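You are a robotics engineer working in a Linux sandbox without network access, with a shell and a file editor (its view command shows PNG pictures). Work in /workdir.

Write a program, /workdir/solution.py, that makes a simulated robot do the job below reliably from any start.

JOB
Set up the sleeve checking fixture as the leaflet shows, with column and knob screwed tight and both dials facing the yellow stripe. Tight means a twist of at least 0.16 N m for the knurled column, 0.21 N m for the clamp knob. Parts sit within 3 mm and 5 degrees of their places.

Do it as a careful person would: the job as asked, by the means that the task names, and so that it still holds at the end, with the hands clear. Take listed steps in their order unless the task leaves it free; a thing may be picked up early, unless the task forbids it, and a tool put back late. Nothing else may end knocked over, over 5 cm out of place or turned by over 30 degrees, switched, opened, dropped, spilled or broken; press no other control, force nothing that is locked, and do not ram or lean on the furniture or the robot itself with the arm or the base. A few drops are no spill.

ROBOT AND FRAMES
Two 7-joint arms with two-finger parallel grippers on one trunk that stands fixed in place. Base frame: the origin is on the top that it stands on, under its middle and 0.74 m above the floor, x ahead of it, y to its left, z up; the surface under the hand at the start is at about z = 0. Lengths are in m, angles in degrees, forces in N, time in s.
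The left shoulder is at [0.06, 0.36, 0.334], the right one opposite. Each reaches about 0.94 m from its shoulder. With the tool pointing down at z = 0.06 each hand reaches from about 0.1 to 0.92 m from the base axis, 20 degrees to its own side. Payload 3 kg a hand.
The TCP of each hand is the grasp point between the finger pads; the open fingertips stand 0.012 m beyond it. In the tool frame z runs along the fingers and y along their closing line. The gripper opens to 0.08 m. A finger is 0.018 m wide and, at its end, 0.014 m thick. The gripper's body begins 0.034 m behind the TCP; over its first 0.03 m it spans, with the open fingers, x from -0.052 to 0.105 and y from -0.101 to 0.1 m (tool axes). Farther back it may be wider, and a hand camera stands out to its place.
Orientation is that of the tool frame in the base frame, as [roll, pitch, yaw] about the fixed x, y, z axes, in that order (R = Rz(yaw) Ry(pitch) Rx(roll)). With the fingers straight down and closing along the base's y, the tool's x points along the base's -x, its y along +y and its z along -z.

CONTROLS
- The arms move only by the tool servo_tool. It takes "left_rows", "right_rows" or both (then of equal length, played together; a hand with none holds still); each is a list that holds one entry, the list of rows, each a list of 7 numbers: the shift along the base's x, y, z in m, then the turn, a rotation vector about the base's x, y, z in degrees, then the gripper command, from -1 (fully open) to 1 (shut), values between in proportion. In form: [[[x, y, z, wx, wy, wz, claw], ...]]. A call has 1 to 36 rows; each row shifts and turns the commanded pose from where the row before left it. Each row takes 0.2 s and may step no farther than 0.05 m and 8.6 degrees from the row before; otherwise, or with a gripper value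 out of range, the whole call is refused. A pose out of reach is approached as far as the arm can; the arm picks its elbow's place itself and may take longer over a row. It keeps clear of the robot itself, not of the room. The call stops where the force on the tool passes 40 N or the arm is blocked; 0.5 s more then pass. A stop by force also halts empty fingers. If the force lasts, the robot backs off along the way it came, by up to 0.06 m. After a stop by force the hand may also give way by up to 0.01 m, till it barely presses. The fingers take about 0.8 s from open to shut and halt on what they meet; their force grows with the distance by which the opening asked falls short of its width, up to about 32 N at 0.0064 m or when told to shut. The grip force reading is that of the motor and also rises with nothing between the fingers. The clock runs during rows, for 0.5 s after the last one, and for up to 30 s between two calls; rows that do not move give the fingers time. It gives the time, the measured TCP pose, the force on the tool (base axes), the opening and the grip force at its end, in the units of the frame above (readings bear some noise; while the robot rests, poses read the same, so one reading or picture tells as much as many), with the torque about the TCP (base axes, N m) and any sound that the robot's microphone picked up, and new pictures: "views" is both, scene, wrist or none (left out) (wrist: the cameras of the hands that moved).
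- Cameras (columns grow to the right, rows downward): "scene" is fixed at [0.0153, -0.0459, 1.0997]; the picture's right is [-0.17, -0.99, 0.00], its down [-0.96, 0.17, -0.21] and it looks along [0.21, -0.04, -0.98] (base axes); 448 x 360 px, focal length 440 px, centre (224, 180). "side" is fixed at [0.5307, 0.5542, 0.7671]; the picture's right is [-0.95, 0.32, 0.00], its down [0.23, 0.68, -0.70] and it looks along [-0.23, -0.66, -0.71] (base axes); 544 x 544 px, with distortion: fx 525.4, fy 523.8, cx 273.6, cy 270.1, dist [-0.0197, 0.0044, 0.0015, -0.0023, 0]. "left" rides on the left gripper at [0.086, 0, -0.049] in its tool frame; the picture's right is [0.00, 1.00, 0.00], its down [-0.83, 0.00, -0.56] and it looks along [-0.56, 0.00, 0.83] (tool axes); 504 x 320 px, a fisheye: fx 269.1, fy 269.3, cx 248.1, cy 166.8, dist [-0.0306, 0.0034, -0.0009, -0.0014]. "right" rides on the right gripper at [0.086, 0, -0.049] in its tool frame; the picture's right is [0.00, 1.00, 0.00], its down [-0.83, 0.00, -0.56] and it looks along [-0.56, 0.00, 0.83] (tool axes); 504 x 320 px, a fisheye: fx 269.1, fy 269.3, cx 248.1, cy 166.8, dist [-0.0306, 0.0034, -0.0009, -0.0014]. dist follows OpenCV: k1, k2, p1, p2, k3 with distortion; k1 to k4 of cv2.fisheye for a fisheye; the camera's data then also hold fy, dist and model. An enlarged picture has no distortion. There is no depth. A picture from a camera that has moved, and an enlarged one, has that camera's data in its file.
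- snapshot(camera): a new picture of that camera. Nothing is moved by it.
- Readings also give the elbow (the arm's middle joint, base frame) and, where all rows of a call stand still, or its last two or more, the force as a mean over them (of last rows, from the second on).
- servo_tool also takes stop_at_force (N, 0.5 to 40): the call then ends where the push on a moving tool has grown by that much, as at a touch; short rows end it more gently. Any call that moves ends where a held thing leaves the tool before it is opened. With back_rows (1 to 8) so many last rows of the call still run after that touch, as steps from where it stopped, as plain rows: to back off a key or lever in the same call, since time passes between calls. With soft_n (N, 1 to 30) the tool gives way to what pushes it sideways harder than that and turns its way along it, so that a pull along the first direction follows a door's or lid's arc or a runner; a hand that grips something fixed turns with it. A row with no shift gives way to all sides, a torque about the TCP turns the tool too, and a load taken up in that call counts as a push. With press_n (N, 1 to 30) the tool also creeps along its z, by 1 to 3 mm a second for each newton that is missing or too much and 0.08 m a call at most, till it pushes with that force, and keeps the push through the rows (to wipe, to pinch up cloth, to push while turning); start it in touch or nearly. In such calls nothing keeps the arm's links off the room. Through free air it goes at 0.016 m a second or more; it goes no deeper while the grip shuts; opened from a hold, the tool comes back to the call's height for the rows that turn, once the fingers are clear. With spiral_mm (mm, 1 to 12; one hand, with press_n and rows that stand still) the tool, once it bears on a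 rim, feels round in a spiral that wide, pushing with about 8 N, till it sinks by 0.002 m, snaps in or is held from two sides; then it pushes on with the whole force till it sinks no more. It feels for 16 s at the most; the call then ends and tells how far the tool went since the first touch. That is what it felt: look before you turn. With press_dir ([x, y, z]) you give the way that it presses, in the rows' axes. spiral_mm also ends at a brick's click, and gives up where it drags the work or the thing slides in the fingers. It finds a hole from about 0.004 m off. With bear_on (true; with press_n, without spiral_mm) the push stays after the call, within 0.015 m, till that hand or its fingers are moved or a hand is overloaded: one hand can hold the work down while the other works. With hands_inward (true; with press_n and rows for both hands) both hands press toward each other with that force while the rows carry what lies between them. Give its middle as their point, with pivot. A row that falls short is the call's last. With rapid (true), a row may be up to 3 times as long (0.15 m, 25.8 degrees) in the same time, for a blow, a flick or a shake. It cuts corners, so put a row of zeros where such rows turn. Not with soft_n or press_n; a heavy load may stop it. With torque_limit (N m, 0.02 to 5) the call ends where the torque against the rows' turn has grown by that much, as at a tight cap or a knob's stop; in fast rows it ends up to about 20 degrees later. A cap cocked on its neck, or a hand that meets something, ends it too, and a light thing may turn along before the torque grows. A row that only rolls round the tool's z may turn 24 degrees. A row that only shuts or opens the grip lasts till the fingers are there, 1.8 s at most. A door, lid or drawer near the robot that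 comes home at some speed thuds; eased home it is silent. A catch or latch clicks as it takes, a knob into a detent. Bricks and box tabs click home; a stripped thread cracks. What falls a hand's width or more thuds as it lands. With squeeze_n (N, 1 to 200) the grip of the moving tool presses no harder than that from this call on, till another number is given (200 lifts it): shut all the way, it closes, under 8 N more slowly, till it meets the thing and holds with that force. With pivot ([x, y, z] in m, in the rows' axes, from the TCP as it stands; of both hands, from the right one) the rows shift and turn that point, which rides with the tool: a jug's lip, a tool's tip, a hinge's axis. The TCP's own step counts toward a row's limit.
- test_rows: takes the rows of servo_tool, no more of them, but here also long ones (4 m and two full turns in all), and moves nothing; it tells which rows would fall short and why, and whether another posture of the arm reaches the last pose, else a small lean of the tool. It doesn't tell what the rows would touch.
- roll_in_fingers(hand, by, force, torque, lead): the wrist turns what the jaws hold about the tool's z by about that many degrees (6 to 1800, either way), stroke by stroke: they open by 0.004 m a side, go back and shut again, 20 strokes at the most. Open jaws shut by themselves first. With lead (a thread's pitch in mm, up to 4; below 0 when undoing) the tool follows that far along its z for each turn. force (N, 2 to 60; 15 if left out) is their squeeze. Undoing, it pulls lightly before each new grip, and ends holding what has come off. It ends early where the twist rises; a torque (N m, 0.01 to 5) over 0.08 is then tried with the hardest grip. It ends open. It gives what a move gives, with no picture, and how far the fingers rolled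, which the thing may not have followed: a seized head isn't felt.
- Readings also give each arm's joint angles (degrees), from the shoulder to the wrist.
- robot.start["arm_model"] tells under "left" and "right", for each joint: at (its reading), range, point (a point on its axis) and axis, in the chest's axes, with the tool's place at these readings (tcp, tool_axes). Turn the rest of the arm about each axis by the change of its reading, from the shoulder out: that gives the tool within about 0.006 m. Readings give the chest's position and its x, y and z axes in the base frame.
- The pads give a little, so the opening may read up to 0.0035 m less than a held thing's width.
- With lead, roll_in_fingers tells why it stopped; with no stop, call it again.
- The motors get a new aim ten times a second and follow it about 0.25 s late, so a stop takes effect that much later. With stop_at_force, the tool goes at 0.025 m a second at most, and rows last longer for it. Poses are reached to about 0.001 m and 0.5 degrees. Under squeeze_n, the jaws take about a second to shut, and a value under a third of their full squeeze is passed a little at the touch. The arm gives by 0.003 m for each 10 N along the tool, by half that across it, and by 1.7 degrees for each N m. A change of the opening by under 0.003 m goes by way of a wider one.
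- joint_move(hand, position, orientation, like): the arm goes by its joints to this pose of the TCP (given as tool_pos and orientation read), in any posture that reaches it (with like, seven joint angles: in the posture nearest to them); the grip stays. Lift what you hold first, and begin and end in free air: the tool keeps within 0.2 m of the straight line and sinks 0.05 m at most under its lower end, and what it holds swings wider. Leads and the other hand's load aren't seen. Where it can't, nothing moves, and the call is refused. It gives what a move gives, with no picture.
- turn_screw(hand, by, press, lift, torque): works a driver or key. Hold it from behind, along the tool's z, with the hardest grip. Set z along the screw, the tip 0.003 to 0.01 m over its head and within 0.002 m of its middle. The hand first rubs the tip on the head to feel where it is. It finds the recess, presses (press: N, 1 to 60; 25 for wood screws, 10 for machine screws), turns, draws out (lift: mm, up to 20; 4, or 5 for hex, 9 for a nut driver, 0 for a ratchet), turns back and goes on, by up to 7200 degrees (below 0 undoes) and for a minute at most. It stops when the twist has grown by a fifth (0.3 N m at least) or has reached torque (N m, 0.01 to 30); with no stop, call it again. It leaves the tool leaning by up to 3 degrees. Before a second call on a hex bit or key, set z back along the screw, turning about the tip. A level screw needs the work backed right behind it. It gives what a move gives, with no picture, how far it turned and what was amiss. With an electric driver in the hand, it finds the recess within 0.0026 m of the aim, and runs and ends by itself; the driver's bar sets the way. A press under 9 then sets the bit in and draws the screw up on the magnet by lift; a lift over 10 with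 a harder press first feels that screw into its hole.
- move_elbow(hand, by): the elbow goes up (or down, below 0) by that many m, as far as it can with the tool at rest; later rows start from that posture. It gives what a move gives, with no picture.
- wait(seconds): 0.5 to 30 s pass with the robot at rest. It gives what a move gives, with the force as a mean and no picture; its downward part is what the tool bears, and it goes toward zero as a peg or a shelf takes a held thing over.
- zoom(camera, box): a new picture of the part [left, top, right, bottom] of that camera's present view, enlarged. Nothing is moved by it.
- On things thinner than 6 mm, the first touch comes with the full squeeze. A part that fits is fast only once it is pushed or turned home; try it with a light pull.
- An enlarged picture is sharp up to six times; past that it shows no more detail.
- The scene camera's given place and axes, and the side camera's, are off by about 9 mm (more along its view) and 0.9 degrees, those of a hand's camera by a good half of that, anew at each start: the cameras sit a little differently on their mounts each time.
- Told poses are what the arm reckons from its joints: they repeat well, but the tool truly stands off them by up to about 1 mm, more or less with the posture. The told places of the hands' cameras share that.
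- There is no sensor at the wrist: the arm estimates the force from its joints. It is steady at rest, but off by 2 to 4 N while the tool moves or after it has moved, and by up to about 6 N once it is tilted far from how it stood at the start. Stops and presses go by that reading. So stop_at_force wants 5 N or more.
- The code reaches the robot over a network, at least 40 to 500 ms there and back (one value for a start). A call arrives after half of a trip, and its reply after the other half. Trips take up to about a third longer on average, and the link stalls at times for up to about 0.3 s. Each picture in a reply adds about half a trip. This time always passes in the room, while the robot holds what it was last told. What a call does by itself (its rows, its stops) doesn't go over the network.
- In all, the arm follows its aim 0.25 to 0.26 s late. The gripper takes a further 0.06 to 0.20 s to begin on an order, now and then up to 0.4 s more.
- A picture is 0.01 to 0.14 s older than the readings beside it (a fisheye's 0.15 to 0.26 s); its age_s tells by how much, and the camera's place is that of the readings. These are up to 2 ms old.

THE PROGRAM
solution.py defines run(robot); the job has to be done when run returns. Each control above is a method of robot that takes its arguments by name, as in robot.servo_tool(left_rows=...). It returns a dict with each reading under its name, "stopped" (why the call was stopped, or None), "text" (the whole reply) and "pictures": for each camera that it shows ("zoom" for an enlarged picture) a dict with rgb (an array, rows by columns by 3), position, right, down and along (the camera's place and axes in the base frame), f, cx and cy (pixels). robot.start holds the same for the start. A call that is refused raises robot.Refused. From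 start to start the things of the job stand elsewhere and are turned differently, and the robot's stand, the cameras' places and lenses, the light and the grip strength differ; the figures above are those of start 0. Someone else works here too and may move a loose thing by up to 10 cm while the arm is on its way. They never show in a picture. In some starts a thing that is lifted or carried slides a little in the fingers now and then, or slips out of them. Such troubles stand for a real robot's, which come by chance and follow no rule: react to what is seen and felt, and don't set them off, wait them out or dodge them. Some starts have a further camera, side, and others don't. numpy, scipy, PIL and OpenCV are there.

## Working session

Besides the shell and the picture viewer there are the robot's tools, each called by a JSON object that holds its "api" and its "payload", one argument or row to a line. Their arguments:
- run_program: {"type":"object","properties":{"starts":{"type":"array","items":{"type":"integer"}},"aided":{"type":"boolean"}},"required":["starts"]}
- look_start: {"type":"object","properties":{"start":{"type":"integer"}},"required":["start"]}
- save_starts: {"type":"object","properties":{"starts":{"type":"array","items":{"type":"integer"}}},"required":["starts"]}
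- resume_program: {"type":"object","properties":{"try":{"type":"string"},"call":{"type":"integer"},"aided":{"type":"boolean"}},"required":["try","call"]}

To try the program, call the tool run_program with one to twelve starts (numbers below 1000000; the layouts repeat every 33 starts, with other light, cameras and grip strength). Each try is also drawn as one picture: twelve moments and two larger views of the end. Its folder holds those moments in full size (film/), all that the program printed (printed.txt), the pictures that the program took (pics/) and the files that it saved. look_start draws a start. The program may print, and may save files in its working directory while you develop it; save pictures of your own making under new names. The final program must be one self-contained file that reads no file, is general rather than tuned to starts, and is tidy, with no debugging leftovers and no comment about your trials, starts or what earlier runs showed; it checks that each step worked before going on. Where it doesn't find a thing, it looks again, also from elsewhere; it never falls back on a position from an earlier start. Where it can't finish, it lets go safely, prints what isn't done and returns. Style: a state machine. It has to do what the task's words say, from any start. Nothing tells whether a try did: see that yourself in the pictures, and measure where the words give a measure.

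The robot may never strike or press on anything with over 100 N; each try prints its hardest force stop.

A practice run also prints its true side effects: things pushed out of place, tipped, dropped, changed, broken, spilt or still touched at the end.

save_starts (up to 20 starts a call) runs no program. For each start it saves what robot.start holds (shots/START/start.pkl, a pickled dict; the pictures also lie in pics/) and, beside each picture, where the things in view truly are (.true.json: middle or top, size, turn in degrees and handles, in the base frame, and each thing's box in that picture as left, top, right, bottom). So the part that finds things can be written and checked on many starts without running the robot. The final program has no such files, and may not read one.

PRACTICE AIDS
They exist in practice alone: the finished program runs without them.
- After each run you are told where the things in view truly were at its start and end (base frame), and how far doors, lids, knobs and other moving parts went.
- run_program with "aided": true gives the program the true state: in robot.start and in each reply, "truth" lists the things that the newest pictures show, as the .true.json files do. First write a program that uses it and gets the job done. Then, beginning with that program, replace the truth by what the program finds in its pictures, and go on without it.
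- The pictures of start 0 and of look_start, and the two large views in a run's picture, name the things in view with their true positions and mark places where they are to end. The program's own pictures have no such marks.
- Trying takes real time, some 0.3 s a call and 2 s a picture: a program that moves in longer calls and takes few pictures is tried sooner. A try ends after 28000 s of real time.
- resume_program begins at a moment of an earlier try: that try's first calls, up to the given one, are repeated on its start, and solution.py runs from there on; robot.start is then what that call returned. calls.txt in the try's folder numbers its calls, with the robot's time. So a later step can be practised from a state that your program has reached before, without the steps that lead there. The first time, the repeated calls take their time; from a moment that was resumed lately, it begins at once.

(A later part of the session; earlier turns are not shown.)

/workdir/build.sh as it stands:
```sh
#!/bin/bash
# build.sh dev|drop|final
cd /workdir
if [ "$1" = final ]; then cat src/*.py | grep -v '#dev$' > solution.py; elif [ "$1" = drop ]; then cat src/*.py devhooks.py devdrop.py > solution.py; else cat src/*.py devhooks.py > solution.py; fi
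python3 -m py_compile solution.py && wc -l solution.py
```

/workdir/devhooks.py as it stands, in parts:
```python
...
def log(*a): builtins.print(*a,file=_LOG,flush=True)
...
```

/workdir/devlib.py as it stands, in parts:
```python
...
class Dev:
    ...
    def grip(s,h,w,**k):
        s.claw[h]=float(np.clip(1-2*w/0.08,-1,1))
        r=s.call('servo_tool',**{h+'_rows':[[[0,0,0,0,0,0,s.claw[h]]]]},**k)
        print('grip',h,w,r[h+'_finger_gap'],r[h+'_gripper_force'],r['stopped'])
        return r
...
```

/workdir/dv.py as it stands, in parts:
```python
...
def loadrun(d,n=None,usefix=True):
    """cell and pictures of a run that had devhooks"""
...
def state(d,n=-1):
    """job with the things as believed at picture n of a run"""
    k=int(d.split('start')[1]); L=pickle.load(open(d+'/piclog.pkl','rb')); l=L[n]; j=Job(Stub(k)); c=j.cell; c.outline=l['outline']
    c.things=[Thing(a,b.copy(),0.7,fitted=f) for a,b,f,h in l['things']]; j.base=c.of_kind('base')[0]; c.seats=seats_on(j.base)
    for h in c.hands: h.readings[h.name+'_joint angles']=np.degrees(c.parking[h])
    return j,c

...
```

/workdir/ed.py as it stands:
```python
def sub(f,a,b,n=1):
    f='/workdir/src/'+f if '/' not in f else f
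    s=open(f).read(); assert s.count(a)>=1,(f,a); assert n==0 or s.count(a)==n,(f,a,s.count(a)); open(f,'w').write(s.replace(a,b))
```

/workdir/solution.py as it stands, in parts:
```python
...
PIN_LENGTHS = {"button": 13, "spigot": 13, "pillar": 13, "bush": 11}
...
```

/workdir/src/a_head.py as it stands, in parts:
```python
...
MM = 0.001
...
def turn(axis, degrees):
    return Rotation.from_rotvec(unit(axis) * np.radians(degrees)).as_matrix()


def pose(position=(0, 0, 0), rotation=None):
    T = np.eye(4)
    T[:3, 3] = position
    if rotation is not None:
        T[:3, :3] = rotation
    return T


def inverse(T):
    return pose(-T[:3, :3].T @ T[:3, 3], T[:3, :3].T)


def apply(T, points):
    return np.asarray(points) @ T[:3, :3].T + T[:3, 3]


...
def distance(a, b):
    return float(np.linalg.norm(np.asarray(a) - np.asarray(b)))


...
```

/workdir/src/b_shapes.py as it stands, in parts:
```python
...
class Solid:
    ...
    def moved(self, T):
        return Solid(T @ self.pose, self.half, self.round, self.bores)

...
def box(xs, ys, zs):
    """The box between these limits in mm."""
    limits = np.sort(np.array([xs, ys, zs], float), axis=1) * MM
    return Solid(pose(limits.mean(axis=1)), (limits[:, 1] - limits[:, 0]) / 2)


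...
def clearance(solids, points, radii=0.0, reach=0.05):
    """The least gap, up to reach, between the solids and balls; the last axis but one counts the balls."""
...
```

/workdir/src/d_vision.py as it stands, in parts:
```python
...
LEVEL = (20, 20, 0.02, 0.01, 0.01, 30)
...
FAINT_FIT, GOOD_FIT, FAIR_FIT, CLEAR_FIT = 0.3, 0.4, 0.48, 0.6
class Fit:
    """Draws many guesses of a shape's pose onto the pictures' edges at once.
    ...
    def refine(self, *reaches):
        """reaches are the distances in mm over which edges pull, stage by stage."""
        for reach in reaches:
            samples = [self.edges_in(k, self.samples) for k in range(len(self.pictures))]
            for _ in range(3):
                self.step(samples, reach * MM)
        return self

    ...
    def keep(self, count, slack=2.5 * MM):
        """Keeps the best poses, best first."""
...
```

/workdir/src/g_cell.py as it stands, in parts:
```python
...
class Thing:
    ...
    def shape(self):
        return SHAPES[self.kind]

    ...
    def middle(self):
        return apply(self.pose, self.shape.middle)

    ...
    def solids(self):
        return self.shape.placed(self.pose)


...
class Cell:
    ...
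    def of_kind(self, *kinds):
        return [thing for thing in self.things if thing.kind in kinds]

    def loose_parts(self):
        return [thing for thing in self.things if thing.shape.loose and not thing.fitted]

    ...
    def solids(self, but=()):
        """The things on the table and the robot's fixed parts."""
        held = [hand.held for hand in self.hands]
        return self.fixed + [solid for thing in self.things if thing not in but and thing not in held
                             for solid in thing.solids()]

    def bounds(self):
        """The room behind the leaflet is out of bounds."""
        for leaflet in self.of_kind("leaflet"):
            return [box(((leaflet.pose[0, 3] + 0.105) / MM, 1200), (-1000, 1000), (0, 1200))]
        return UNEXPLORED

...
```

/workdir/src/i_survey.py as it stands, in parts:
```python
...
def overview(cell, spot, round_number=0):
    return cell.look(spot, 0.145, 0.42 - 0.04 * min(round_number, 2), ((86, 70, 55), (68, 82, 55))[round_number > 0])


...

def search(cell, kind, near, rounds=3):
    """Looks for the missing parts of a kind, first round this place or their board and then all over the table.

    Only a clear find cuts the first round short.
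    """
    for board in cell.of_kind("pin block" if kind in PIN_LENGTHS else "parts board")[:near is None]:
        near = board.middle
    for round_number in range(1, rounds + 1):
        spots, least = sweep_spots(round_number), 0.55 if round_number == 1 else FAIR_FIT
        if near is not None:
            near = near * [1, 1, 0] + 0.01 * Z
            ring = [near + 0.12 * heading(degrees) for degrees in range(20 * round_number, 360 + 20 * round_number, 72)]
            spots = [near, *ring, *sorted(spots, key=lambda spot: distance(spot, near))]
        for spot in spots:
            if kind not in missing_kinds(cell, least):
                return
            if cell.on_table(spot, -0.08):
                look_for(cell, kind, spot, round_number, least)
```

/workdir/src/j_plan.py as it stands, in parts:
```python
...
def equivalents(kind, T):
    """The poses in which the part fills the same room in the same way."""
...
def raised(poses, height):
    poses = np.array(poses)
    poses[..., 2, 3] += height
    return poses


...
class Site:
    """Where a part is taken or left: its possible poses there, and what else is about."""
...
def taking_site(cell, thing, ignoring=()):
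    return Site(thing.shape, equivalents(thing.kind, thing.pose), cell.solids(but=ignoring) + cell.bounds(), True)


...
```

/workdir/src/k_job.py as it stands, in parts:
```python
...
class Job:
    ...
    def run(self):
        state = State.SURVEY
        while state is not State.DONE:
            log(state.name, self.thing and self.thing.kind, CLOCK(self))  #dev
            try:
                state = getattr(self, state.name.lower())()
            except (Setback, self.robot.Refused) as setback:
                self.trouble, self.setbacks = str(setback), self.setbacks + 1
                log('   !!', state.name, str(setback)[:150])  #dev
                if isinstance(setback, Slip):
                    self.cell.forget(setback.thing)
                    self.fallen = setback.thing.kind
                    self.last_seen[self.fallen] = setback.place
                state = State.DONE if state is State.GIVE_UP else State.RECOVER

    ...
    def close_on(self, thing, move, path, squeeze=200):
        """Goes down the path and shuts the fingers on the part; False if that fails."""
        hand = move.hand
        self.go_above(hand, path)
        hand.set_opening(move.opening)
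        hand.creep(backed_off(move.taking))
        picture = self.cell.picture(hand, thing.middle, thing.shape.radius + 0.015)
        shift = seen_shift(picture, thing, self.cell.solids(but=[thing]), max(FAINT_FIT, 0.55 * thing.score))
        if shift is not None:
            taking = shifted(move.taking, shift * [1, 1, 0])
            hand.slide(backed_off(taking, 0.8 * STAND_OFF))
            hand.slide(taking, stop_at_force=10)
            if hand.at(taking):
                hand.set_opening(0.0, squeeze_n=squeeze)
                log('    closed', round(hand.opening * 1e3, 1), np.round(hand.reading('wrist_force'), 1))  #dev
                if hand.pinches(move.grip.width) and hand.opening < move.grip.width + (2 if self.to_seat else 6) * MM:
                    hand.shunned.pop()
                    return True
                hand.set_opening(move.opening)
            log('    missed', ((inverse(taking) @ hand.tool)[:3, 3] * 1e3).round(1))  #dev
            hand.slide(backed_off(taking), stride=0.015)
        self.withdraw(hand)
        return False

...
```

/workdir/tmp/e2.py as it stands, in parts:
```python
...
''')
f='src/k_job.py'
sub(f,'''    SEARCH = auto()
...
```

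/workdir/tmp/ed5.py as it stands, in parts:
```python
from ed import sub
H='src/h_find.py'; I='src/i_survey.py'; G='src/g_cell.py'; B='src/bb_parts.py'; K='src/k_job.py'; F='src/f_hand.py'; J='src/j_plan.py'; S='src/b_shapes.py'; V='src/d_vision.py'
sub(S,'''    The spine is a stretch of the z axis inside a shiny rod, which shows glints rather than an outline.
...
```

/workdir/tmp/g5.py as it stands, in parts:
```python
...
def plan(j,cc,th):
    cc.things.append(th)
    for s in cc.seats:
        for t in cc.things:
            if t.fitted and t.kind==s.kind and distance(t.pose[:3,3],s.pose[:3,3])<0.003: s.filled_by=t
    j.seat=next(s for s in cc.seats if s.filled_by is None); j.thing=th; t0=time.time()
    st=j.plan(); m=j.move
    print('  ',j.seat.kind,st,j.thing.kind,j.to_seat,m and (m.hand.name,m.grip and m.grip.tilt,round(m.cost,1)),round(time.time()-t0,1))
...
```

```bash
cd /workdir && sed -n 1,400p src/j_plan.py
```

```text
# ---------------------------------------------------------------- planning a move of a part

HOVER_HEIGHT = 0.128
STAND_OFF = 45 * MM
TILTS = (0, 10, 20, 30, 36, 42, 48, 54, 60, 66, 72, 80, 90, 105, 120, 128, 135, 143, 152, 160, 180)

# Where a part may be gripped: width in mm, turns of the hand from straight above, the greatest tilt about the
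# closing line, heights or points between the pads in mm, and an extra cost
FROM_ABOVE = [np.eye(3)]
GRIP_SPOTS = {
    "button": [(14, FROM_ABOVE, 180, (18.5, 21.5), 0)],
    "spigot": [(37.2, FROM_ABOVE, 180, (23.5, 29), 0)],
    "column": [(26, FROM_ABOVE, 135, (52, 40, 25), 0)],
    "pillar": [(20, FROM_ABOVE, 135, (62, 48, 35), 0)],
    "sleeve": [(56, FROM_ABOVE, 180, (15, 22), 0)],
    "washer": [(26, FROM_ABOVE, 90, (4.5, 6.8), 0)],
    "knob": [(33, FROM_ABOVE, 180, (9.5, 13.5), 0)],
    "bush": [(20, FROM_ABOVE, 180, (15.5, 18), 0)],
    "bridge": [*((28, [turn(Z, 90)], 48, [(0, y, 6), (0, y, 9.5)], abs(y) / 9) for y in (0, 14, -14, 36, -36, 56, -56)),
               (12, [turn(Y, 90) @ turn(Z, 90)], 20, [(7, y, 6) for y in (0, 12, -12, 45, -45)], 2)],
    "dial": [(44, [turn(Z, 0), turn(Z, 180)], 135, (DIAL_CENTRE,), 0),
             (18, [turn(Z, 90), turn(Z, 270)], 60, (DIAL_CENTRE + 8,), 0)],
}

# The points of the pads that may meet the part, as x and z of the tool in mm
PAD_POINTS = [(x, z) for x in (0, -4, 4) for z in (3, 6.5, 9)]
PAD_POINTS_STRAIGHT, PAD_POINTS_TILTED = [(0, 5), (0, 8), (0, 9.6)], [(-6.5, 9.8), (6.5, 9.8)]

# The tilts at which a part may be let go on the table so that it comes to stand or to lie
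RESTING_TILTS = {"button": (0, 90, 105, 120), "spigot": (0, 90, 102, 112), "column": (0, 90), "pillar": (0, 90),
                 "sleeve": (0, 15, 30, 90, 100, 108), "washer": (0, 20, 40), "knob": (0, 15, 30, 90, 102, 112),
                 "bush": (0, 12, 90, 105, 115), "bridge": (0, 60), "dial": (90, 75)}


@dataclass(eq=False)
class Grip:
    """A way to hold a part: the tool's pose in the part's frame, and its tilt from the part's axis."""
    tool: np.ndarray
    width: float
    tilt: float
    cost: float


def grip_families(kind):
    """The grips of a part in families of one direction each, the best families first."""
    families = []
    for width, rotations, most, spots, extra in GRIP_SPOTS[kind]:
        tilts = {sign * tilt for tilt in TILTS if tilt <= most for sign in (-1, 1)}
        points = [MM * (spot * Z if np.isscalar(spot) else np.array(spot)) for spot in spots]
        for rotation, tilt in itertools.product(rotations, tilts):
            direction = rotation @ turn(Y, tilt) @ TOOL_DOWN
            on_pad = PAD_POINTS + (PAD_POINTS_TILTED if tilt else PAD_POINTS_STRAIGHT)
            cost = extra + (5 + abs(tilt) / 15 if tilt else 0)
            family = [Grip(pose(point, direction) @ pose(-MM * np.array([x, 0, z])), width * MM, tilt,
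                           cost + 1.2 * rank + abs(x) * (0.15 if tilt else 0.6) + 0.035 * (z - 3) ** 2)
                      for rank, point in enumerate(points) for x, z in on_pad]
            families.append(sorted(family, key=lambda grip: grip.cost))
    return sorted(families, key=lambda family: family[0].cost)


GRIPS = {kind: grip_families(kind) for kind in GRIP_SPOTS}


def equivalents(kind, T):
    """The poses in which the part fills the same room in the same way."""
    if kind == "dial":
        return T[None]
    if kind == "bridge":
        return np.concatenate([T @ SPINS[::12], T @ flipped(kind) @ SPINS[::12]])
    T = pose(T[:3, 3], axes(T[:3, 2], Z + 0.01 * X))
    return np.concatenate([T @ SPINS, T @ flipped(kind) @ SPINS]) if kind == "washer" else T @ SPINS


@cache
def hand_skin(opening):
    """Points on the hand, corners and edges mostly first, and the distance that each is to keep."""
    parts = [(solid, 5 * MM, 1.5 * MM) for solid in fingers(opening)] + [(solid, 9 * MM, 3.5 * MM) for solid in PALM]
    rows = []
    for solid, spacing, margin in parts:
        points = solid.skin(spacing)
        faces = (np.abs(solid.local(points).T) > solid.half - 1e-9).sum(axis=1)
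        rows.append(np.column_stack([points, np.full(len(points), margin), 0.15 ** faces * (faces < 3)]))
    skin = np.vstack(rows)
    skin = skin[clearance(PALM, skin[:, None, :3]) > -1 * MM]
    skin = skin[np.argsort(skin[:, 4] * np.random.default_rng(0).random(len(skin)))]
    return skin[:, :3], skin[:, 3]


def raised(poses, height):
    poses = np.array(poses)
    poses[..., 2, 3] += height
    return poses


def backed_off(tools, by=STAND_OFF):
    return tools @ pose(-by * Z)


def hovering(tools, balls=HAND_BALLS, least=0.03):
    """The poses above these in which the hand clears all that stands about on the table."""
    lowest = (tools[..., 2, :3] @ balls[:, :3].T - balls[:, 3]).min(axis=-1) + tools[..., 2, 3]
    return raised(tools, np.maximum(HOVER_HEIGHT - lowest, least))


def gaps_of_hand(solids, tools, opening):
    """How much room the hand has to spare at each tool pose, up to 6 mm."""
    points, margins = hand_skin(round(opening, 4))
    gaps = clearance(solids, apply_all(tools, points[:150]), margins[:150], 6 * MM)
    if (gaps > 0).any():
        gaps[gaps > 0] = clearance(solids, apply_all(tools[gaps > 0], points), margins, 6 * MM)
    return gaps


def tightness(solids, tools, opening, way_out):
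    """A cost for how near the hand comes to the solids at these tool poses and leaving them; infinite if too near."""
    costs = np.where(gaps_of_hand(solids, tools, opening) > 0, 0.0, np.inf)
    for by in (6 * MM, 20 * MM):
        free = np.isfinite(costs)
        if free.any():
            gaps = gaps_of_hand(solids, way_out(tools[free], by), opening)
            costs[free] += np.where(gaps > 0, (1 - gaps / (6 * MM)) ** 2, np.inf)
    return costs


def stances(hand, paths, obstacles):
    """For paths of tool poses that end in free air: the best posture at that end, and its cost."""
    q, costs = hand.arm.postures(paths[0])
    count, ways = costs.shape
    q, costs = q.reshape(-1, 7), (costs + hand.reluctance(paths[0])[:, None]).ravel()
    for stage, tools in enumerate(paths):
        live = np.flatnonzero(np.isfinite(costs))
        if len(live) and stage:
            moved, reached = hand.arm.solve(tools[live // ways], q[live], 14, 0.05)
            costs[live] += np.where(reached & (np.abs(moved - q[live]).max(axis=1) < 0.9), hand.arm.strain(moved),
                                    np.inf) / len(paths)
            q[live] = moved
        if len(live):
            room = clearance(obstacles, *hand.arm.balls(q[live], HAND_BALLS[:None if tools is paths[-1] else 0]))
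            costs[live] += np.where(room > 8 * MM, 40 * np.maximum(0, 0.03 - room), np.inf)
    best = costs.reshape(count, ways).argmin(axis=1) + ways * np.arange(count)
    return q[best], costs[best]


@dataclass
class Site:
    """Where a part is taken or left: its possible poses there, and what else is about."""
    shape: Shape
    poses: np.ndarray
    solids: list
    taking: bool = False
    depth: float = 0.0
    drop: float = 0.0
    costs: np.ndarray | float = 0.0
    known: dict = field(default_factory=dict)

    def path(self, tools, grip):
        """From these poses of the tool out to free air."""
        if self.taking:
            return [tools, backed_off(tools), hovering(backed_off(tools))]
        return [tools, hovering(tools, loaded_hand(self.shape, inverse(grip.tool)), self.depth + 0.03)]

    def has_room(self, family):
        """For each pose, whether some grip of the family may have room here."""
        if family[0] not in self.known:
            tools = raised(self.poses @ np.array([grip.tool for grip in family])[:, None], self.drop)
            points, margins = hand_skin(round(family[0].width + 5 * MM, 4))
            room = tools[..., 2, 2] < (-0.3 if self.taking else 0.1)
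            room &= (tools[..., 2, :3] @ points.T - margins).min(axis=-1) + tools[..., 2, 3] > 0
            if room.any():
                room[room] = clearance(self.solids, apply_all(tools[room], points[:150]), margins[:150], MM) > 0
            self.known[family[0]] = room.any(axis=0)
        return self.known[family[0]]

    def reach(self, hand, family, obstacles):
        """For each pose, the cost of the arm's reaching it with a grip of this family."""
        if (hand, family[0]) not in self.known:
            costs, live = np.full(len(self.poses), np.inf), self.has_room(family)
            if live.any():
                costs[live] = stances(hand, self.path(self.poses[live] @ family[0].tool, family[0]), obstacles)[1]
            self.known[hand, family[0]] = costs + self.costs
        return self.known[hand, family[0]]

    def best_way(self, grip, costs):
        """The cost, the tool's pose and the opening of the best way to work here with this grip."""
        best = (np.inf, None, None)
        ways = ([(0.0, slack, cost) for slack, cost in ((8 * MM, 0), (4.5 * MM, 1), (2.5 * MM, 2.5))] if self.taking
                else [(drop, 3 * MM, 600 * drop) for drop in np.arange(0, self.drop + 0.1 * MM, 1.5 * MM)])
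        for drop, slack, cost in ways:
            live = np.flatnonzero(costs + cost < best[0])
            if len(live):
                tools = raised(self.poses[live] @ grip.tool, drop)
                totals = costs[live] + cost + tightness(self.solids, tools, grip.width + 2 * slack,
                                                        backed_off if self.taking else raised)
                if totals.min() < best[0]:
                    best = totals.min(), tools[totals.argmin()], grip.width + 2 * slack
        return best


@dataclass
class Move:
    """A planned move: the tool's poses at the taking and the leaving, and the opening on the way in."""
    hand: Hand
    grip: Grip
    taking: np.ndarray
    opening: float
    target: Site
    leaving: np.ndarray
    cost: float
    failures: int = 0


def in_contact(thing, T, others, heights, slack):
    """The other parts that this one, at pose T, would run into on its way straight up."""
    points = apply(T, thing.shape.skin) + np.array(heights)[:, None, None] * Z
    return [other for other in others if other is not thing and clearance(other.solids(), points).min() < slack]


def taking_site(cell, thing, ignoring=()):
    return Site(thing.shape, equivalents(thing.kind, thing.pose), cell.solids(but=ignoring) + cell.bounds(), True)


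def arm_manages(move, source, obstacles):
    """Whether the arm can follow both ends of the move with this very grip, and get from one to the other."""
    hand, grip = move.hand, move.grip
    (start, one), (goal, other) = (stances(hand, site.path(tool[None], grip), obstacles)
                                   for site, tool in ((source, move.taking), (move.target, move.leaving)))
    carried = loaded_hand(source.shape, inverse(grip.tool))
    return np.isfinite(one + other).all() and Wayfinder(hand, start[0], goal[0], obstacles + [CLUTTER], carried).route()


def plan_move(cell, thing, source, target, families=None, ignoring=()):
    """The best way to take the thing from the source to the target with one grip, or None."""
    obstacles = {hand: cell.obstacles(hand, but=[thing, *ignoring]) for hand in cell.hands}
    best, least = None, np.inf
    for family, hand in itertools.product(families or GRIPS[thing.kind], cell.hands):
        if least < 1.2 * family[0].cost + 2:
            break
        if not (source.has_room(family).any() and target.has_room(family).any()):
            continue
        from_costs = source.reach(hand, family, obstacles[hand]) + 0.7 * cell.is_parked(hand)
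        if not np.isfinite(from_costs).any():
            continue
        to_costs = target.reach(hand, family, obstacles[hand])
        for grip in family:
            if grip.cost + from_costs.min() + to_costs.min() < least:
                from_cost, taking, opening = source.best_way(grip, from_costs)
                cost, leaving, _ = target.best_way(grip, to_costs + from_cost + grip.cost)
                move = Move(hand, grip, taking, opening, target, leaving, cost)
                if cost < least and arm_manages(move, source, obstacles[hand]):
                    best, least = move, cost
    return best


def free_spots(cell, thing, hands):
    """Bare places on the table with room round them, the handiest first; chance varies the choice a little."""
    spots = np.array([(x, y, 0.004) for x in np.arange(0.16, 0.56, 0.02) for y in np.arange(-0.6, 0.61, 0.02)])
    spots = spots[[cell.on_table(spot, thing.shape.radius + 0.05) for spot in spots]]
    solids = [solid for solid in cell.solids(but=[thing]) if solid is not TABLE]
    room = clearance(solids, spots[:, None], thing.shape.radius, 0.1)
    from_feet = {hand: np.linalg.norm(spots - hand.arm.points[0] * [1, 1, 0], axis=1) for hand in cell.hands}
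    costs = (np.linalg.norm(spots - thing.middle, axis=1) - 8 * room
             + 4 * np.maximum(0, 0.38 - np.min(list(from_feet.values()), axis=0))
             + 8 * np.maximum(0, np.min([from_feet[hand] for hand in hands], axis=0) - 0.62))
    chosen = []
    for k in np.argsort(costs + cell.hands[0].random.uniform(0, 0.15, len(costs))):
        if room[k] > 0.012 and len(chosen) < 3 and all(distance(spots[k], other) > 0.1 for other in chosen):
            chosen.append(spots[k] * [1, 1, 0])
    return chosen


def rise(shape, rotation):
    """How high a part's middle is when it touches the table so turned."""
    return -((shape.skin - shape.middle) @ rotation[2]).min()


def poses_on_table(shape, spot, rotations):
    return np.concatenate([pose(spot + rise(shape, R) * Z) @ SPINS @ pose(-R @ shape.middle, R) for R in rotations])


def either_side(tilt):
    return [turn(Y, tilt), turn(Y, -tilt)] if tilt else [np.eye(3)]


def costs_of_lying(cell, thing, spot, solids):
    """For each way to lie at a spot: how far from along its axis the part can then be gripped, and how awkwardly."""
    site = Site(thing.shape, poses_on_table(thing.shape, spot, either_side(90)), solids, True)
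    costs = np.full(len(site.poses), 40.0)
    families = (family for family in GRIPS[thing.kind] if site.has_room(family).any())
    for family, hand in itertools.product(itertools.islice(families, 4), cell.hands):
        reach = site.reach(hand, family, cell.obstacles(hand, but=[thing]))
        costs = np.minimum(costs, reach + abs(family[0].tilt) / 3)
    if thing.kind != "dial":
        costs = np.minimum(costs, np.roll(costs.reshape(2, -1)[::-1], len(SPINS) // 2, axis=1).ravel())
    return costs


def resting_sites(cell, thing, hands, as_held=None):
    """Sites at which the part may be left on the table: standing before lying, flat before leaning.

    Last come those for the given tool pose and hold, with the hand tipped so that the part has least far to topple.
    """
    shape, on_its_head = thing.shape, angle(thing.pose[:3, 2], Z) > 135
    spots, solids = free_spots(cell, thing, hands), cell.solids(but=[thing]) + cell.bounds()
    tilts = [tilt for tilt in RESTING_TILTS[thing.kind] if tilt <= 90 or on_its_head]
    tall = np.ptp(shape.skin[:, 2]) > 0.02
    for tilt, spot in itertools.product([tilt for tilt in tilts if tilt < 45], spots):
        yield Site(shape, poses_on_table(shape, spot, either_side(tilt)), solids,
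                   drop=(1.5 if tall and not tilt else 6) * MM)
    if max(tilts) > 45:
        rated = sorted(((costs_of_lying(cell, thing, spot, solids), spot) for spot in spots), key=lambda v: v[0].min())
        for tilt, (costs, spot) in itertools.product([tilt for tilt in tilts if tilt > 45], rated):
            yield Site(shape, poses_on_table(shape, spot, either_side(tilt)), solids, drop=6 * MM,
                       costs=costs - costs.min())
    if as_held:
        tool, hold = (T[:3, :3] for T in as_held)
        tipped = {degrees: tool @ turn(Y, degrees) @ hold for degrees in range(-60, 61, 15)}
        order = sorted(tipped, key=lambda degrees: rise(shape, tipped[degrees]) + 0.1 * MM * abs(degrees))
        for degrees, spot in itertools.product(order, spots):
            poses = poses_on_table(shape, spot, [tipped[degrees]])
            yield Site(shape, poses, solids, drop=6 * MM, costs=2 * (1 + poses[:, 0, 2]))


def plan_setting_down(cell, thing):
    source = taking_site(cell, thing)
    moves = (plan_move(cell, thing, source, target) for target in resting_sites(cell, thing, cell.hands))
    return next(filter(None, moves), None) or plan_makeshift(cell, thing)


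def pinch_lines(shape):
    """The ways to pinch a solid of a part: the closing line's turn, the width, and the limits of the point pinched."""
    for solid in shape.solids:
        insets = 1.5 * MM + Z * np.clip(solid.half - 7 * MM, 0, 2.5 * MM)
        (x, y, z), widths = solid.half - insets, 2 * solid.half
        yield solid, turn(Z, 90), widths[0], (0, -y * (not solid.round), -z), (0, y * (not solid.round), z)
        low, high = ((0.75 * x, 0, 0), (x, 0, 0)) if solid.round else ((-x, -y, 0), (x, y, 0))
        yield solid, turn(X, 90), widths[2], low, high


def makeshift_grips(cell, thing, solid, line, width, low, high):
    """Finds by trial pinches of this kind for which the hand has room; each with its tool pose and opening.

    A trial holds the point pinched, the spin about the solid's axis, the tilt about the closing line, two small
    turns off that line which the part gives way to, the point of the pad, and the play beside each finger.
    """
    least = np.r_[low, -np.pi * solid.round, -np.pi, -0.26, -0.26, -7.5 * MM, 0, 2.5 * MM]
    most = np.r_[high, np.pi * solid.round, np.pi, 0.26, 0.26, 7.5 * MM, 10.5 * MM, 9 * MM]
    points, margins = hand_skin(round(width, 4))
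    outward = np.outer(np.sign(points[:, 1]) * (margins == margins.min()), Y)
    solids, random = cell.solids() + cell.bounds(), cell.hands[0].random

    def tools(trials, skewed=True):
        spin, tilt, skew = (Rotation.from_rotvec(trials[:, columns] @ np.array(about)).as_matrix()
                            for columns, about in (([3], [Z]), ([4], [Y]), ([5, 6], [skewed * X, skewed * Z])))
        T = np.tile(np.eye(4), (len(trials), 1, 1))
        T[:, :3, :3] = spin @ line @ tilt @ skew
        T[:, :3, 3] = (spin @ trials[:, :3, None] - T[:, :3, :3:2] @ trials[:, 7:9, None])[..., 0]
        return solid.pose @ T

    def rate(trials, count):
        """The room to spare, and a cost for an unsure hold."""
        T = thing.pose @ tools(trials)
        skin = apply_all(T, points[:count] + trials[:, 9, None, None] * outward[:count])
        leeway = np.max([np.minimum(0.2 * hand.arm.roughly_in_reach(T), hand.room_by_stands(skin[:, :200]) - 0.2 * MM)
                         for hand in cell.hands], axis=0)
        gaps = np.min([clearance(solids, skin, margins[:count], 2.5 * MM), -0.05 * (T[:, 2, 2] + 0.3), leeway], axis=0)
        off_middle = np.linalg.norm(apply(solid.pose, trials[:, :3]) - thing.shape.middle, axis=1)
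        return gaps, (100 * np.abs(trials[:, 7]) + 200 * np.maximum(trials[:, 8] - 6 * MM, 0) + 25 * off_middle
                      + 3 * np.hypot(trials[:, 5], trials[:, 6]) - 800 * gaps - 2000 * np.minimum(gaps, 0))

    trials = random.uniform(least, most, (3000, len(least)))
    trials = trials[np.argsort(rate(trials, 150)[1])[:60]]
    gaps, costs = rate(trials, 500)
    for stride in np.geomspace(0.25, 0.02, 70):
        steps = stride * random.normal(size=trials.shape) * (random.random(trials.shape) < 0.4)
        tried = np.clip(trials + steps * np.minimum(most - least, 1.0), least, most)
        new_gaps, new_costs = rate(tried, 500)
        better = new_costs < costs
        trials[better], gaps[better], costs[better] = tried[better], new_gaps[better], new_costs[better]
        worst, good = costs.argmax(), random.choice(np.argsort(costs)[:12])
        if gaps[worst] < 0:
            trials[worst], gaps[worst], costs[worst] = trials[good], gaps[good], costs[good]
    return [(Grip(tool, width, 0.0, cost), thing.pose @ taking, width + 2 * trial[9]) for trial, tool, taking, gap, cost
            in zip(trials, tools(trials, False), tools(trials), *rate(trials, None)) if gap > 0]


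def plan_makeshift(cell, thing):
    """A move that gets a part out of a tight place by whatever can be pinched of it, or None."""
    source, options = taking_site(cell, thing), []
    obstacles = {hand: cell.obstacles(hand, but=[thing]) for hand in cell.hands}
    found = [option for pinch in pinch_lines(thing.shape) if 7.5 * MM < pinch[2] < 60 * MM
             for option in makeshift_grips(cell, thing, *pinch)]
    for hand in cell.hands if found else ():
        reach = stances(hand, source.path(np.array([option[1] for option in found]), None), obstacles[hand])[1]
        options += [(cost + grip.cost, hand, grip, taking, opening) for cost, (grip, taking, opening)
                    in zip(reach, found) if np.isfinite(cost)]
    for cost, hand, grip, taking, opening in sorted(options, key=lambda option: option[0])[:12]:
        way_in = np.array([backed_off(taking, by) for by in (6 * MM, 20 * MM)])
        if gaps_of_hand(source.solids, way_in, opening).min() > -MM:
```

```bash
cd /workdir && export PYTHONPATH=.:$PYTHONPATH OMP_NUM_THREADS=1 OPENBLAS_NUM_THREADS=1; grep -n "FAINT_FIT =\|FAIR_FIT\b.*=\|^LEVEL\|GOOD_FIT" src/d_vision.py src/a_head.py src/h_find.py | head; grep -n "    def look" -A32 src/g_cell.py; grep -n "^def showing" -A8 src/*.py; grep -n "    def keep" -A12 src/d_vision.py
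cat > tmp/g8.py <<'E'
from dv import *
def refit(leaflet,pictures,cell):
    guesses = [leaflet.pose @ pose(x * MM * X, turn(Z, yaw)) for x in range(-14, 64, 7) for yaw in range(-12, 13, 3)]
    fit = Fit(leaflet.shape, guesses, pictures, cell.solids(but=[leaflet]), LEVEL, samples=150)
    fit.refine(6, 3).keep(4).refine(1.5, 0.7).keep(1)
    old = Fit(leaflet.shape, [leaflet.pose], pictures, cell.solids(but=[leaflet]), LEVEL, samples=150).refine(1.5,0.7).keep(1)
    D=inverse(leaflet.pose)@fit.poses[0]
    return (D[:2,3]*1e3).round(),round(np.degrees(np.arctan2(D[1,0],D[0,0])),1),round(fit.score[0],2),round(old.score[0],2)
for d,rng in (('runs/052_start389',range(0,21)),('runs/052_start389',range(186,270)),('runs/052_start333',range(0,21)),('runs/052_start333',range(110,260)),('runs/052_start334',range(0,21)),('runs/052_start334',range(156,260)),('runs/051_start357',range(126,200))):
    L=pickle.load(open(d+'/piclog.pkl','rb')); j,cc=state(d,max(rng[0],80)); lf=cc.of_kind('leaflet')[0]
    def near(y):
        P=apply(lf.pose,np.array([-0.096,y,0.01])); ok=[n for n in rng if n<len(L) and abs(L[n]['target'][2]-0.01)<1e-6]
        return sorted(ok,key=lambda n:distance(L[n]['target'],P))[:2]
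    a,b=near(-0.11),near(0.11)
    for ns in zip(a,b):
        c,pics=loadrun(d,list(ns)); t0=time.time()
        print(d,ns,[apply(inverse(lf.pose),p.target)[:2].round(2).tolist() for p in pics],refit(lf,pics,cc),round(time.time()-t0,1))
E
python tmp/g8.py
```

```text
src/d_vision.py:179:LEVEL = (20, 20, 0.02, 0.01, 0.01, 30)
src/d_vision.py:181:FAINT_FIT, GOOD_FIT, FAIR_FIT, CLEAR_FIT = 0.3, 0.4, 0.48, 0.6
src/h_find.py:122:            least = max([GOOD_FIT, *(share * score for score, _ in found.values())])
189:    def look(self, target, radius, span=0.28, elevations=(80, 62), apart_from=(), subject=None, hands=None):
190-        """A picture of the target from the best free viewpoint; the first elevations are preferred."""
191-        hands = hands or [hand for hand in self.hands if distance(target, hand.arm.points[0]) < 1.0]
192-        views = []
193-        for extra in (0, 1, 2):
194-            views += [(cost + 2 * extra, hand, q) for each in hands for cost, hand, q in
195-                      self.viewpoints(each, target, span + 0.08 * extra, elevations, apart_from, subject)]
196-            views.sort(key=lambda view: view[0])
197-            if views and views[0][0] < 6 + 2 * extra:
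198-                break
199-        for _, hand, q in views[:6]:
200-            try:
201-                self.travel(hand, q)
202-            except Setback:
203-                continue
204-            if hand.held is None and hand.asked_opening < 0.9 * FULL_OPENING:
205-                hand.set_opening(FULL_OPENING)
206-            return self.picture(hand, target, radius)
207-        return None
208-
209-    def rise(self):
210-        """Takes both hands straight up, then back from the table's far edge, and parks them."""
211-        for hand in self.hands:
212-            hand.slide(shifted(hand.tool, Z * max(0.0, 0.36 - hand.tool[2, 3])))
213-            hand.slide(shifted(hand.tool, X * min(0.0, 0.5 - hand.tool[0, 3])))
214-        for hand in sorted(self.hands, key=lambda each: distance(each.posture, self.parking[each])):
215-            self.park(hand)
src/h_find.py:51:def showing(pictures, shape, poses, share=0.15):
src/h_find.py-52-    """The pictures that hold a fair part of the shape at any of these poses."""
src/h_find.py-53-    points = apply_all(np.array(poses), shape.points[:60])
src/h_find.py-54-    return [picture for picture in pictures if picture.inside(picture.project(points)[0]).mean(axis=1).max() > share]
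src/h_find.py-55-
src/h_find.py-56-
src/h_find.py-57-def find_large(kind, pictures, cell, slack=2.5 * MM):
src/h_find.py-58-    """The base, a board or the leaflet, or None."""
src/h_find.py-59-    shape = SHAPES[kind]
314:    def keep(self, count, slack=2.5 * MM):
315-        """Keeps the best poses, best first."""
316-        self.score = self.scores(slack)
317-        best = np.argsort(-self.score)[:count]
318-        self.guesses, self.poses, self.shifts, self.score = (
319-            values[best] for values in (self.guesses, self.poses, self.shifts, self.score))
320-        return self
321-
322-
323-class CloseFit(Fit):
324-    """A fit of a thing whose place is already known; seen from close by, gloss may hide much of its colour."""
325-    colour_credit = 0.55
runs/052_start389 (14, 9) [[-0.03, 0.13], [-0.03, -0.07]] (array([0., 0.]), np.float64(-0.1), np.float64(0.59), np.float64(0.59)) 0.4
runs/052_start389 (13, 10) [[-0.23, 0.13], [-0.23, -0.07]] (array([ -7., -10.]), np.float64(0.1), np.float64(0.32), np.float64(0.28)) 0.2
runs/052_start389 (191, 218) [[-0.13, -0.17], [-0.16, 0.11]] (array([34.,  4.]), np.float64(-2.3), np.float64(0.44), np.float64(0.1)) 0.2
runs/052_start389 (229, 265) [[-0.13, -0.17], [-0.03, 0.13]] (array([35.,  5.]), np.float64(-0.5), np.float64(0.42), np.float64(0.09)) 0.2
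runs/052_start333 (9, 3) [[-0.09, 0.2], [-0.07, -0.2]] (array([-0.,  0.]), np.float64(-0.1), np.float64(0.59), np.float64(0.59)) 0.2
runs/052_start333 (8, 8) [[-0.08, 0.0]] (array([ 0., -0.]), np.float64(0.1), np.float64(0.51), np.float64(0.51)) 0.1
runs/052_start333 (111, 113) [[-0.12, -0.06], [-0.13, 0.06]] (array([23., -1.]), np.float64(4.3), np.float64(0.5), np.float64(0.09)) 0.3
runs/052_start333 (199, 130) [[-0.01, 0.11], [-0.12, -0.06]] (array([22.,  6.]), np.float64(4.8), np.float64(0.44), np.float64(0.08)) 0.3
runs/052_start334 (14, 9) [[-0.08, 0.13], [-0.08, -0.07]] (array([-0.,  0.]), np.float64(-0.1), np.float64(0.49), np.float64(0.49)) 0.3
runs/052_start334 (15, 14) [[-0.08, -0.07], [-0.08, -0.27]] (array([ 0., -1.]), np.float64(-0.2), np.float64(0.5), np.float64(0.46)) 0.2
runs/052_start334 (257, 251) [[-0.08, 0.13], [-0.08, -0.07]] (array([-1., -1.]), np.float64(-0.4), np.float64(0.48), np.float64(0.41)) 0.3
runs/052_start334 (201, 172) [[-0.16, 0.11], [-0.01, -0.17]] (array([-0., -1.]), np.float64(-0.1), np.float64(0.56), np.float64(0.58)) 0.2
runs/051_start357 (195, 176) [[-0.08, 0.16], [-0.11, -0.13]] (array([8., 1.]), np.float64(2.1), np.float64(0.56), np.float64(0.27)) 0.2
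runs/051_start357 (131, 133) [[-0.15, -0.14], [-0.17, 0.06]] (array([ 8., -0.]), np.float64(2.2), np.float64(0.52), np.float64(0.14)) 0.2
```

```bash
cd /workdir && export PYTHONPATH=.:$PYTHONPATH OMP_NUM_THREADS=1 OPENBLAS_NUM_THREADS=1; python - <<'E'
from ed import sub
sub('src/i_survey.py','''def search(cell, kind, near, rounds=3):''','''def follow_leaflet(cell):
    """Looks whether the leaflet, which is light, has been pushed, and notes where it stands now."""
    for leaflet in cell.of_kind("leaflet"):
        spots = apply(leaflet.pose, np.array([(-0.08, 0.11, 0.01), (-0.08, -0.11, 0.01)]))
        pictures = list(filter(None, (overview(cell, spot) for spot in spots)))
        pushed = [leaflet.pose @ pose(x * MM * X, turn(Z, yaw)) for x in range(-14, 64, 7) for yaw in range(-12, 13, 3)]
        if pictures:
            old, new = (Fit(leaflet.shape, guesses, pictures, cell.solids(but=[leaflet]), LEVEL, samples=150)
                        for guesses in ([leaflet.pose], pushed))
            old.refine(1.5, 0.7).keep(1)
            new.refine(6, 3).keep(4).refine(1.5, 0.7).keep(1)
            log('  leaflet', round(old.score[0], 2), round(new.score[0], 2), (inverse(leaflet.pose) @ new.poses[0])[:2, 3].round(3))  #dev
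            if new.score[0] > max(FAINT_FIT, old.score[0] + 0.15):
                leaflet.pose = new.poses[0]


def search(cell, kind, near, rounds=3):''')
sub('src/i_survey.py','''    for board in cell.of_kind("pin block" if kind in PIN_LENGTHS else "parts board")[:near is None]:
        near = board.middle
''','''    if near is None:
        for board in cell.of_kind("pin block" if kind in PIN_LENGTHS else "parts board"):
            near = board.middle
    else:
        follow_leaflet(cell)
''')
sub('src/k_job.py','(2 if self.to_seat else 6) * MM','(1 if self.to_seat else 6) * MM')
sub('src/k_job.py','''                log('   !!', state.name, str(setback)[:150])  #dev
''','''                log('   !!', state.name, str(setback)[:150])  #dev
                print(f"Setback in state {state.name}: {setback}")
''')
E
grep -n "class Thing" -A28 src/g_cell.py; grep -n "class Fit" -A22 src/d_vision.py; for f in $(grep -l "closed 27\.[2-7]" runs/0[345]*/log.txt); do grep -B4 -A1 "closed 27\.[2-7]" $f | grep -A5 "TAKE washer" | sed 's/ real=.*//' | cut -c1-150 | sed "s|^|$f |"; done | head -30; ./build.sh final; awk 'length>120' solution.py; python -m pyflakes solution.py 2>&1 | head; grep -n "#dev\|log(\|TRUTH" solution.py | head
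```

```text
14:class Thing:
15-    kind: str
16-    pose: np.ndarray
17-    score: float = 0.0
18-    fitted: bool = False
19-    mishaps: int = 0
20-    shifts: int = 0
21-
22-    @property
23-    def shape(self):
24-        return SHAPES[self.kind]
25-
26-    @property
27-    def middle(self):
28-        return apply(self.pose, self.shape.middle)
29-
30-    @property
31-    def credit(self):
32-        """How surely it is there: how clearly it was seen, less a little for each time that it foiled the hand."""
33-        return 1.0 if self.fitted else self.score - 0.05 * self.mishaps
34-
35-    @property
36-    def doubtful(self):
37-        return self.credit < FAIR_FIT
38-
39-    def solids(self):
40-        return self.shape.placed(self.pose)
41-
42-
184:class Fit:
185-    """Draws many guesses of a shape's pose onto the pictures' edges at once.
186-
187-    spread tells how far the truth may lie from a guess, in mm and degrees along and about the axes
188-    of frame. Each picture may be off as a whole by a little; that shift is fitted too.
189-    """
190-
191-    colour_credit = 0.2
192-
193-    def __init__(self, shape, guesses, pictures, blockers=(), spread=FREE, frame=np.eye(3), samples=120):
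194-        self.shape, self.pictures, self.blockers, self.samples = shape, list(pictures), list(blockers), samples
195-        self.guesses = np.array(guesses)
196-        self.poses = self.guesses.copy()
197-        self.shifts = np.zeros((len(self.poses), len(self.pictures), 3))
198-        spread = np.r_[np.multiply(spread[:3], MM), np.radians(spread[3:])]
199-        both = np.kron(np.eye(2), frame)
200-        self.trust = both @ np.diag(spread ** -2.0) @ both.T
201-
202-    def middles(self, poses):
203-        return poses[:, :3, :3] @ self.shape.middle + poses[:, :3, 3]
204-
205-    def as_seen(self, k):
206-        poses = self.poses.copy()
runs/052_start334/log.txt TAKE washer t=1330
runs/052_start334/log.txt     plan left tilt 0 cost 1.0 open 8.0 to_seat True pad [ 0.  0. 11.] leave [ 0.34   -0.0541  0.103 ]
runs/052_start334/log.txt     shift washer [-0.   0.   0.1] 0.68 144
runs/052_start334/log.txt     closed 27.3 [-9.7  0.6  0.4]
runs/052_start334/log.txt CARRY washer t=1348
runs/052_start346/log.txt TAKE washer t=1302
runs/052_start346/log.txt     plan right tilt 0 cost 1.0 open 8.0 to_seat True pad [ 0.  0. 11.] leave [0.3391 0.2464 0.103 ]
runs/052_start346/log.txt     shift washer [0.4 0.3 0.2] 0.72 150
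runs/052_start346/log.txt     closed 27.7 [ 5.6 -2.2  2.2]
runs/052_start346/log.txt CARRY washer t=1318
runs/052_start393/log.txt TAKE washer t=1394
runs/052_start393/log.txt     plan right tilt 0 cost 1.7 open 8.0 to_seat True pad [ 0.  0. 11.] leave [0.3387 0.1463 0.103 ]
runs/052_start393/log.txt     shift washer [0.4 0.4 0.3] 0.7 139
runs/052_start393/log.txt     closed 27.4 [ 6.3 -1.9 -0.3]
runs/052_start393/log.txt CARRY washer t=1418
2890 solution.py
python3.13: No module named pyflakes
591:    r, g, b = cv2.split(np.log(cv2.GaussianBlur(rgb.astype(np.float32), (0, 0), 1.2) + 8))
```

```bash
cd /workdir && export PYTHONPATH=.:$PYTHONPATH OMP_NUM_THREADS=1 OPENBLAS_NUM_THREADS=1; grep -n "taking_site" src/*.py; grep -n "^def box" -A6 src/*.py; grep -n "^def bridge_shape" -A14 src/bb_parts.py; cat tmp/g5.py; python - <<'E'
from ed import sub
sub('src/j_plan.py','''def taking_site(cell, thing, ignoring=()):
    return Site(thing.shape, equivalents(thing.kind, thing.pose), cell.solids(but=ignoring) + cell.bounds(), True)
''','''def taking_site(cell, thing, ignoring=()):
    """A bridge under the part counts as wider than it is, lest the fingers reach down its sides and pinch it too."""
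    solids = cell.solids(but=ignoring) + cell.bounds()
    for bridge in cell.of_kind("bridge"):
        above = thing.middle[2] > bridge.middle[2] + 8 * MM
        if bridge.fitted and above and clearance(bridge.solids(), thing.middle[None]) < thing.shape.radius:
            solids.append(box((-30, 30), (-92, 92), (0, 12)).moved(bridge.pose))
    return Site(thing.shape, equivalents(thing.kind, thing.pose), solids, True)
''')
E
cat > tmp/g9.py <<'E'
from dv import *
def go(d,n,kind,T=None):
    j,c=state(d,n)
    for t in c.things:
        if t.fitted:
            s=min((s for s in c.seats if s.kind==t.kind and s.filled_by is None),key=lambda s:distance(s.pose[:3,3],t.pose[:3,3])); s.filled_by=t
    j.seat=next(s for s in c.seats if s.kind==kind and s.filled_by is None)
    j.thing=max((t for t in c.loose_parts() if t.kind==kind),key=lambda t:t.middle[2])
    if T is not None: j.thing.pose=T(j,c)
    t0=time.time(); st=j.plan(); m=j.move
    print(d,kind,j.thing.middle.round(3),st,j.to_seat,m and (m.hand.name,m.grip.tilt,round(m.cost,1),(inverse(m.grip.tool)[:3,3]*1e3).round(1),'tip z',round(m.taking[2,3]-0.012,4)),round(time.time()-t0,1))
go('runs/052_start334',144,'washer'); go('runs/052_start346',150,'washer'); go('runs/052_start393',139,'washer')
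def br(c): return c.of_kind('bridge')[0].pose
go('runs/052_start334',144,'bush',lambda j,c: br(c)@pose(np.array([0,-0.05,0.012])))
go('runs/052_start334',144,'bush',lambda j,c: br(c)@pose(np.array([0,-0.05,0.021]),turn(Y,90)))
go('runs/052_start334',144,'bush',lambda j,c: raised(j.seat.pose,0.004))
def knob(j,c):
    w=max(c.of_kind('washer'),key=lambda t:t.middle[2]); s=next(s for s in c.seats if s.kind=='washer'); w.pose=s.pose; w.fitted=True; s.filled_by=w
    return raised(j.seat.pose,0.0)
go('runs/052_start334',144,'knob',knob)
E
python tmp/g9.py
```

```text
src/j_plan.py:220:def taking_site(cell, thing, ignoring=()):
src/j_plan.py:326:    source = taking_site(cell, thing)
src/j_plan.py:390:    source, options = taking_site(cell, thing), []
src/j_plan.py:450:    source = taking_site(cell, dial)
src/k_job.py:135:        return plan_move(cell, thing, taking_site(cell, thing, ignoring), target, families, ignoring)
src/k_job.py:339:        if not self.close_on(thing, move, taking_site(self.cell, thing).path(move.taking, move.grip)):
src/b_shapes.py:68:def box(xs, ys, zs):
src/b_shapes.py-69-    """The box between these limits in mm."""
src/b_shapes.py-70-    limits = np.sort(np.array([xs, ys, zs], float), axis=1) * MM
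src/b_shapes.py-71-    return Solid(pose(limits.mean(axis=1)), (limits[:, 1] - limits[:, 0]) / 2)
src/b_shapes.py-72-
src/b_shapes.py-73-
src/b_shapes.py-74-def cylinder(radius, zs, at=(0, 0)):
73:def bridge_shape():
74-    shape = Shape().block((-14, 14), (-92, 92), (0, 12), "blue", crease=0.3)
75-    for y, radius in ((76, 5.5), (BUSH_SPACING, 7.1)):
76-        for side, (z, normal) in itertools.product((-1, 1), ((0, -Z), (12, Z))):
77-            shape.circle(radius, (0, side * y, z), normal=normal)
78-    return shape.done()
79-
80-
81-def dial_shape():
82-    """The stem runs up the z axis from the tip, and the face looks along -x."""
83-    shape = Shape(1.5, range(2, 37, 2))
84-    shape.lathe([(1, 0), (2, 1), (2, 13), (4, 14), (4, 37), (6.5, 37), (6.5, 43)],
85-                [(2, 0, 13), (4, 13, 37), (6.5, 37, 44)])
86-    shape.lathe([(3.5, 85), (3.5, 91.5), (0, 92)], [(3.5, 84, 92)])
87-    return shape.lathe([(0, -9, "shiny"), (19.5, -9), (20.5, -8), (20.5, 3), (22, 3, "dark"), (22, 9, "dark"),
from dv import *
sys.path.insert(0,'tmp')
from g4 import ex
def plan(j,cc,th):
    cc.things.append(th)
    for s in cc.seats:
        for t in cc.things:
            if t.fitted and t.kind==s.kind and distance(t.pose[:3,3],s.pose[:3,3])<0.003: s.filled_by=t
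    j.seat=next(s for s in cc.seats if s.filled_by is None); j.thing=th; t0=time.time()
    st=j.plan(); m=j.move
    print('  ',j.seat.kind,st,j.thing.kind,j.to_seat,m and (m.hand.name,m.grip and m.grip.tilt,round(m.cost,1)),round(time.time()-t0,1))
plan(*ex('runs/051_start357','sleeve',[126,127],[0.471,-0.164,0.021]))
plan(*ex('runs/051_start331','sleeve',[132,133],[0.333,0.181,0.052]))
j,cc=state('runs/051_start356',320); plan(j,cc,Thing('bush',pose([0.295,-0.099,0.092]),0.7))
for R,z in ((turn(X,180),0.112),(turn(X,90),0.102),(turn(Y,90),0.102)):
    j,cc=state('runs/051_start356',320); plan(j,cc,Thing('bush',pose([0.29,-0.125,z],R)@pose(-10*MM*Z*(z<0.11)),0.7))
runs/052_start334 washer [ 0.345 -0.076  0.097] State.TAKE True ('left', 0, np.float64(2.3), array([ 0. ,  0. , 13.5]), 'tip z', np.float64(0.0942)) 1.0
runs/052_start346 washer [0.335 0.222 0.096] State.TAKE True ('right', 0, np.float64(2.3), array([ 0. ,  0. , 13.5]), 'tip z', np.float64(0.0938)) 1.3
runs/052_start393 washer [0.335 0.121 0.096] State.TAKE True ('right', 0, np.float64(2.6), array([ 0. ,  0. , 14.1]), 'tip z', np.float64(0.0943)) 1.1
runs/052_start334 bush [ 0.34  -0.18   0.102] State.TAKE True ('left', 0, np.float64(2.2), array([ 0. ,  0. , 25.1]), 'tip z', np.float64(0.1051)) 1.3
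runs/052_start334 bush [ 0.35  -0.18   0.101] State.TAKE True ('left', -60, np.float64(15.0), array([15.6,  0. , 18. ]), 'tip z', np.float64(0.0968)) 10.2
runs/052_start334 bush [ 0.34  -0.104  0.095] State.TAKE True ('left', 0, np.float64(2.2), array([ 0. ,  0. , 25.1]), 'tip z', np.float64(0.0981)) 0.7
runs/052_start334 knob [ 0.34  -0.054  0.11 ] State.TAKE True ('left', 0, np.float64(0.9), array([ 0. ,  0. , 12.5]), 'tip z', np.float64(0.1005)) 0.5
```

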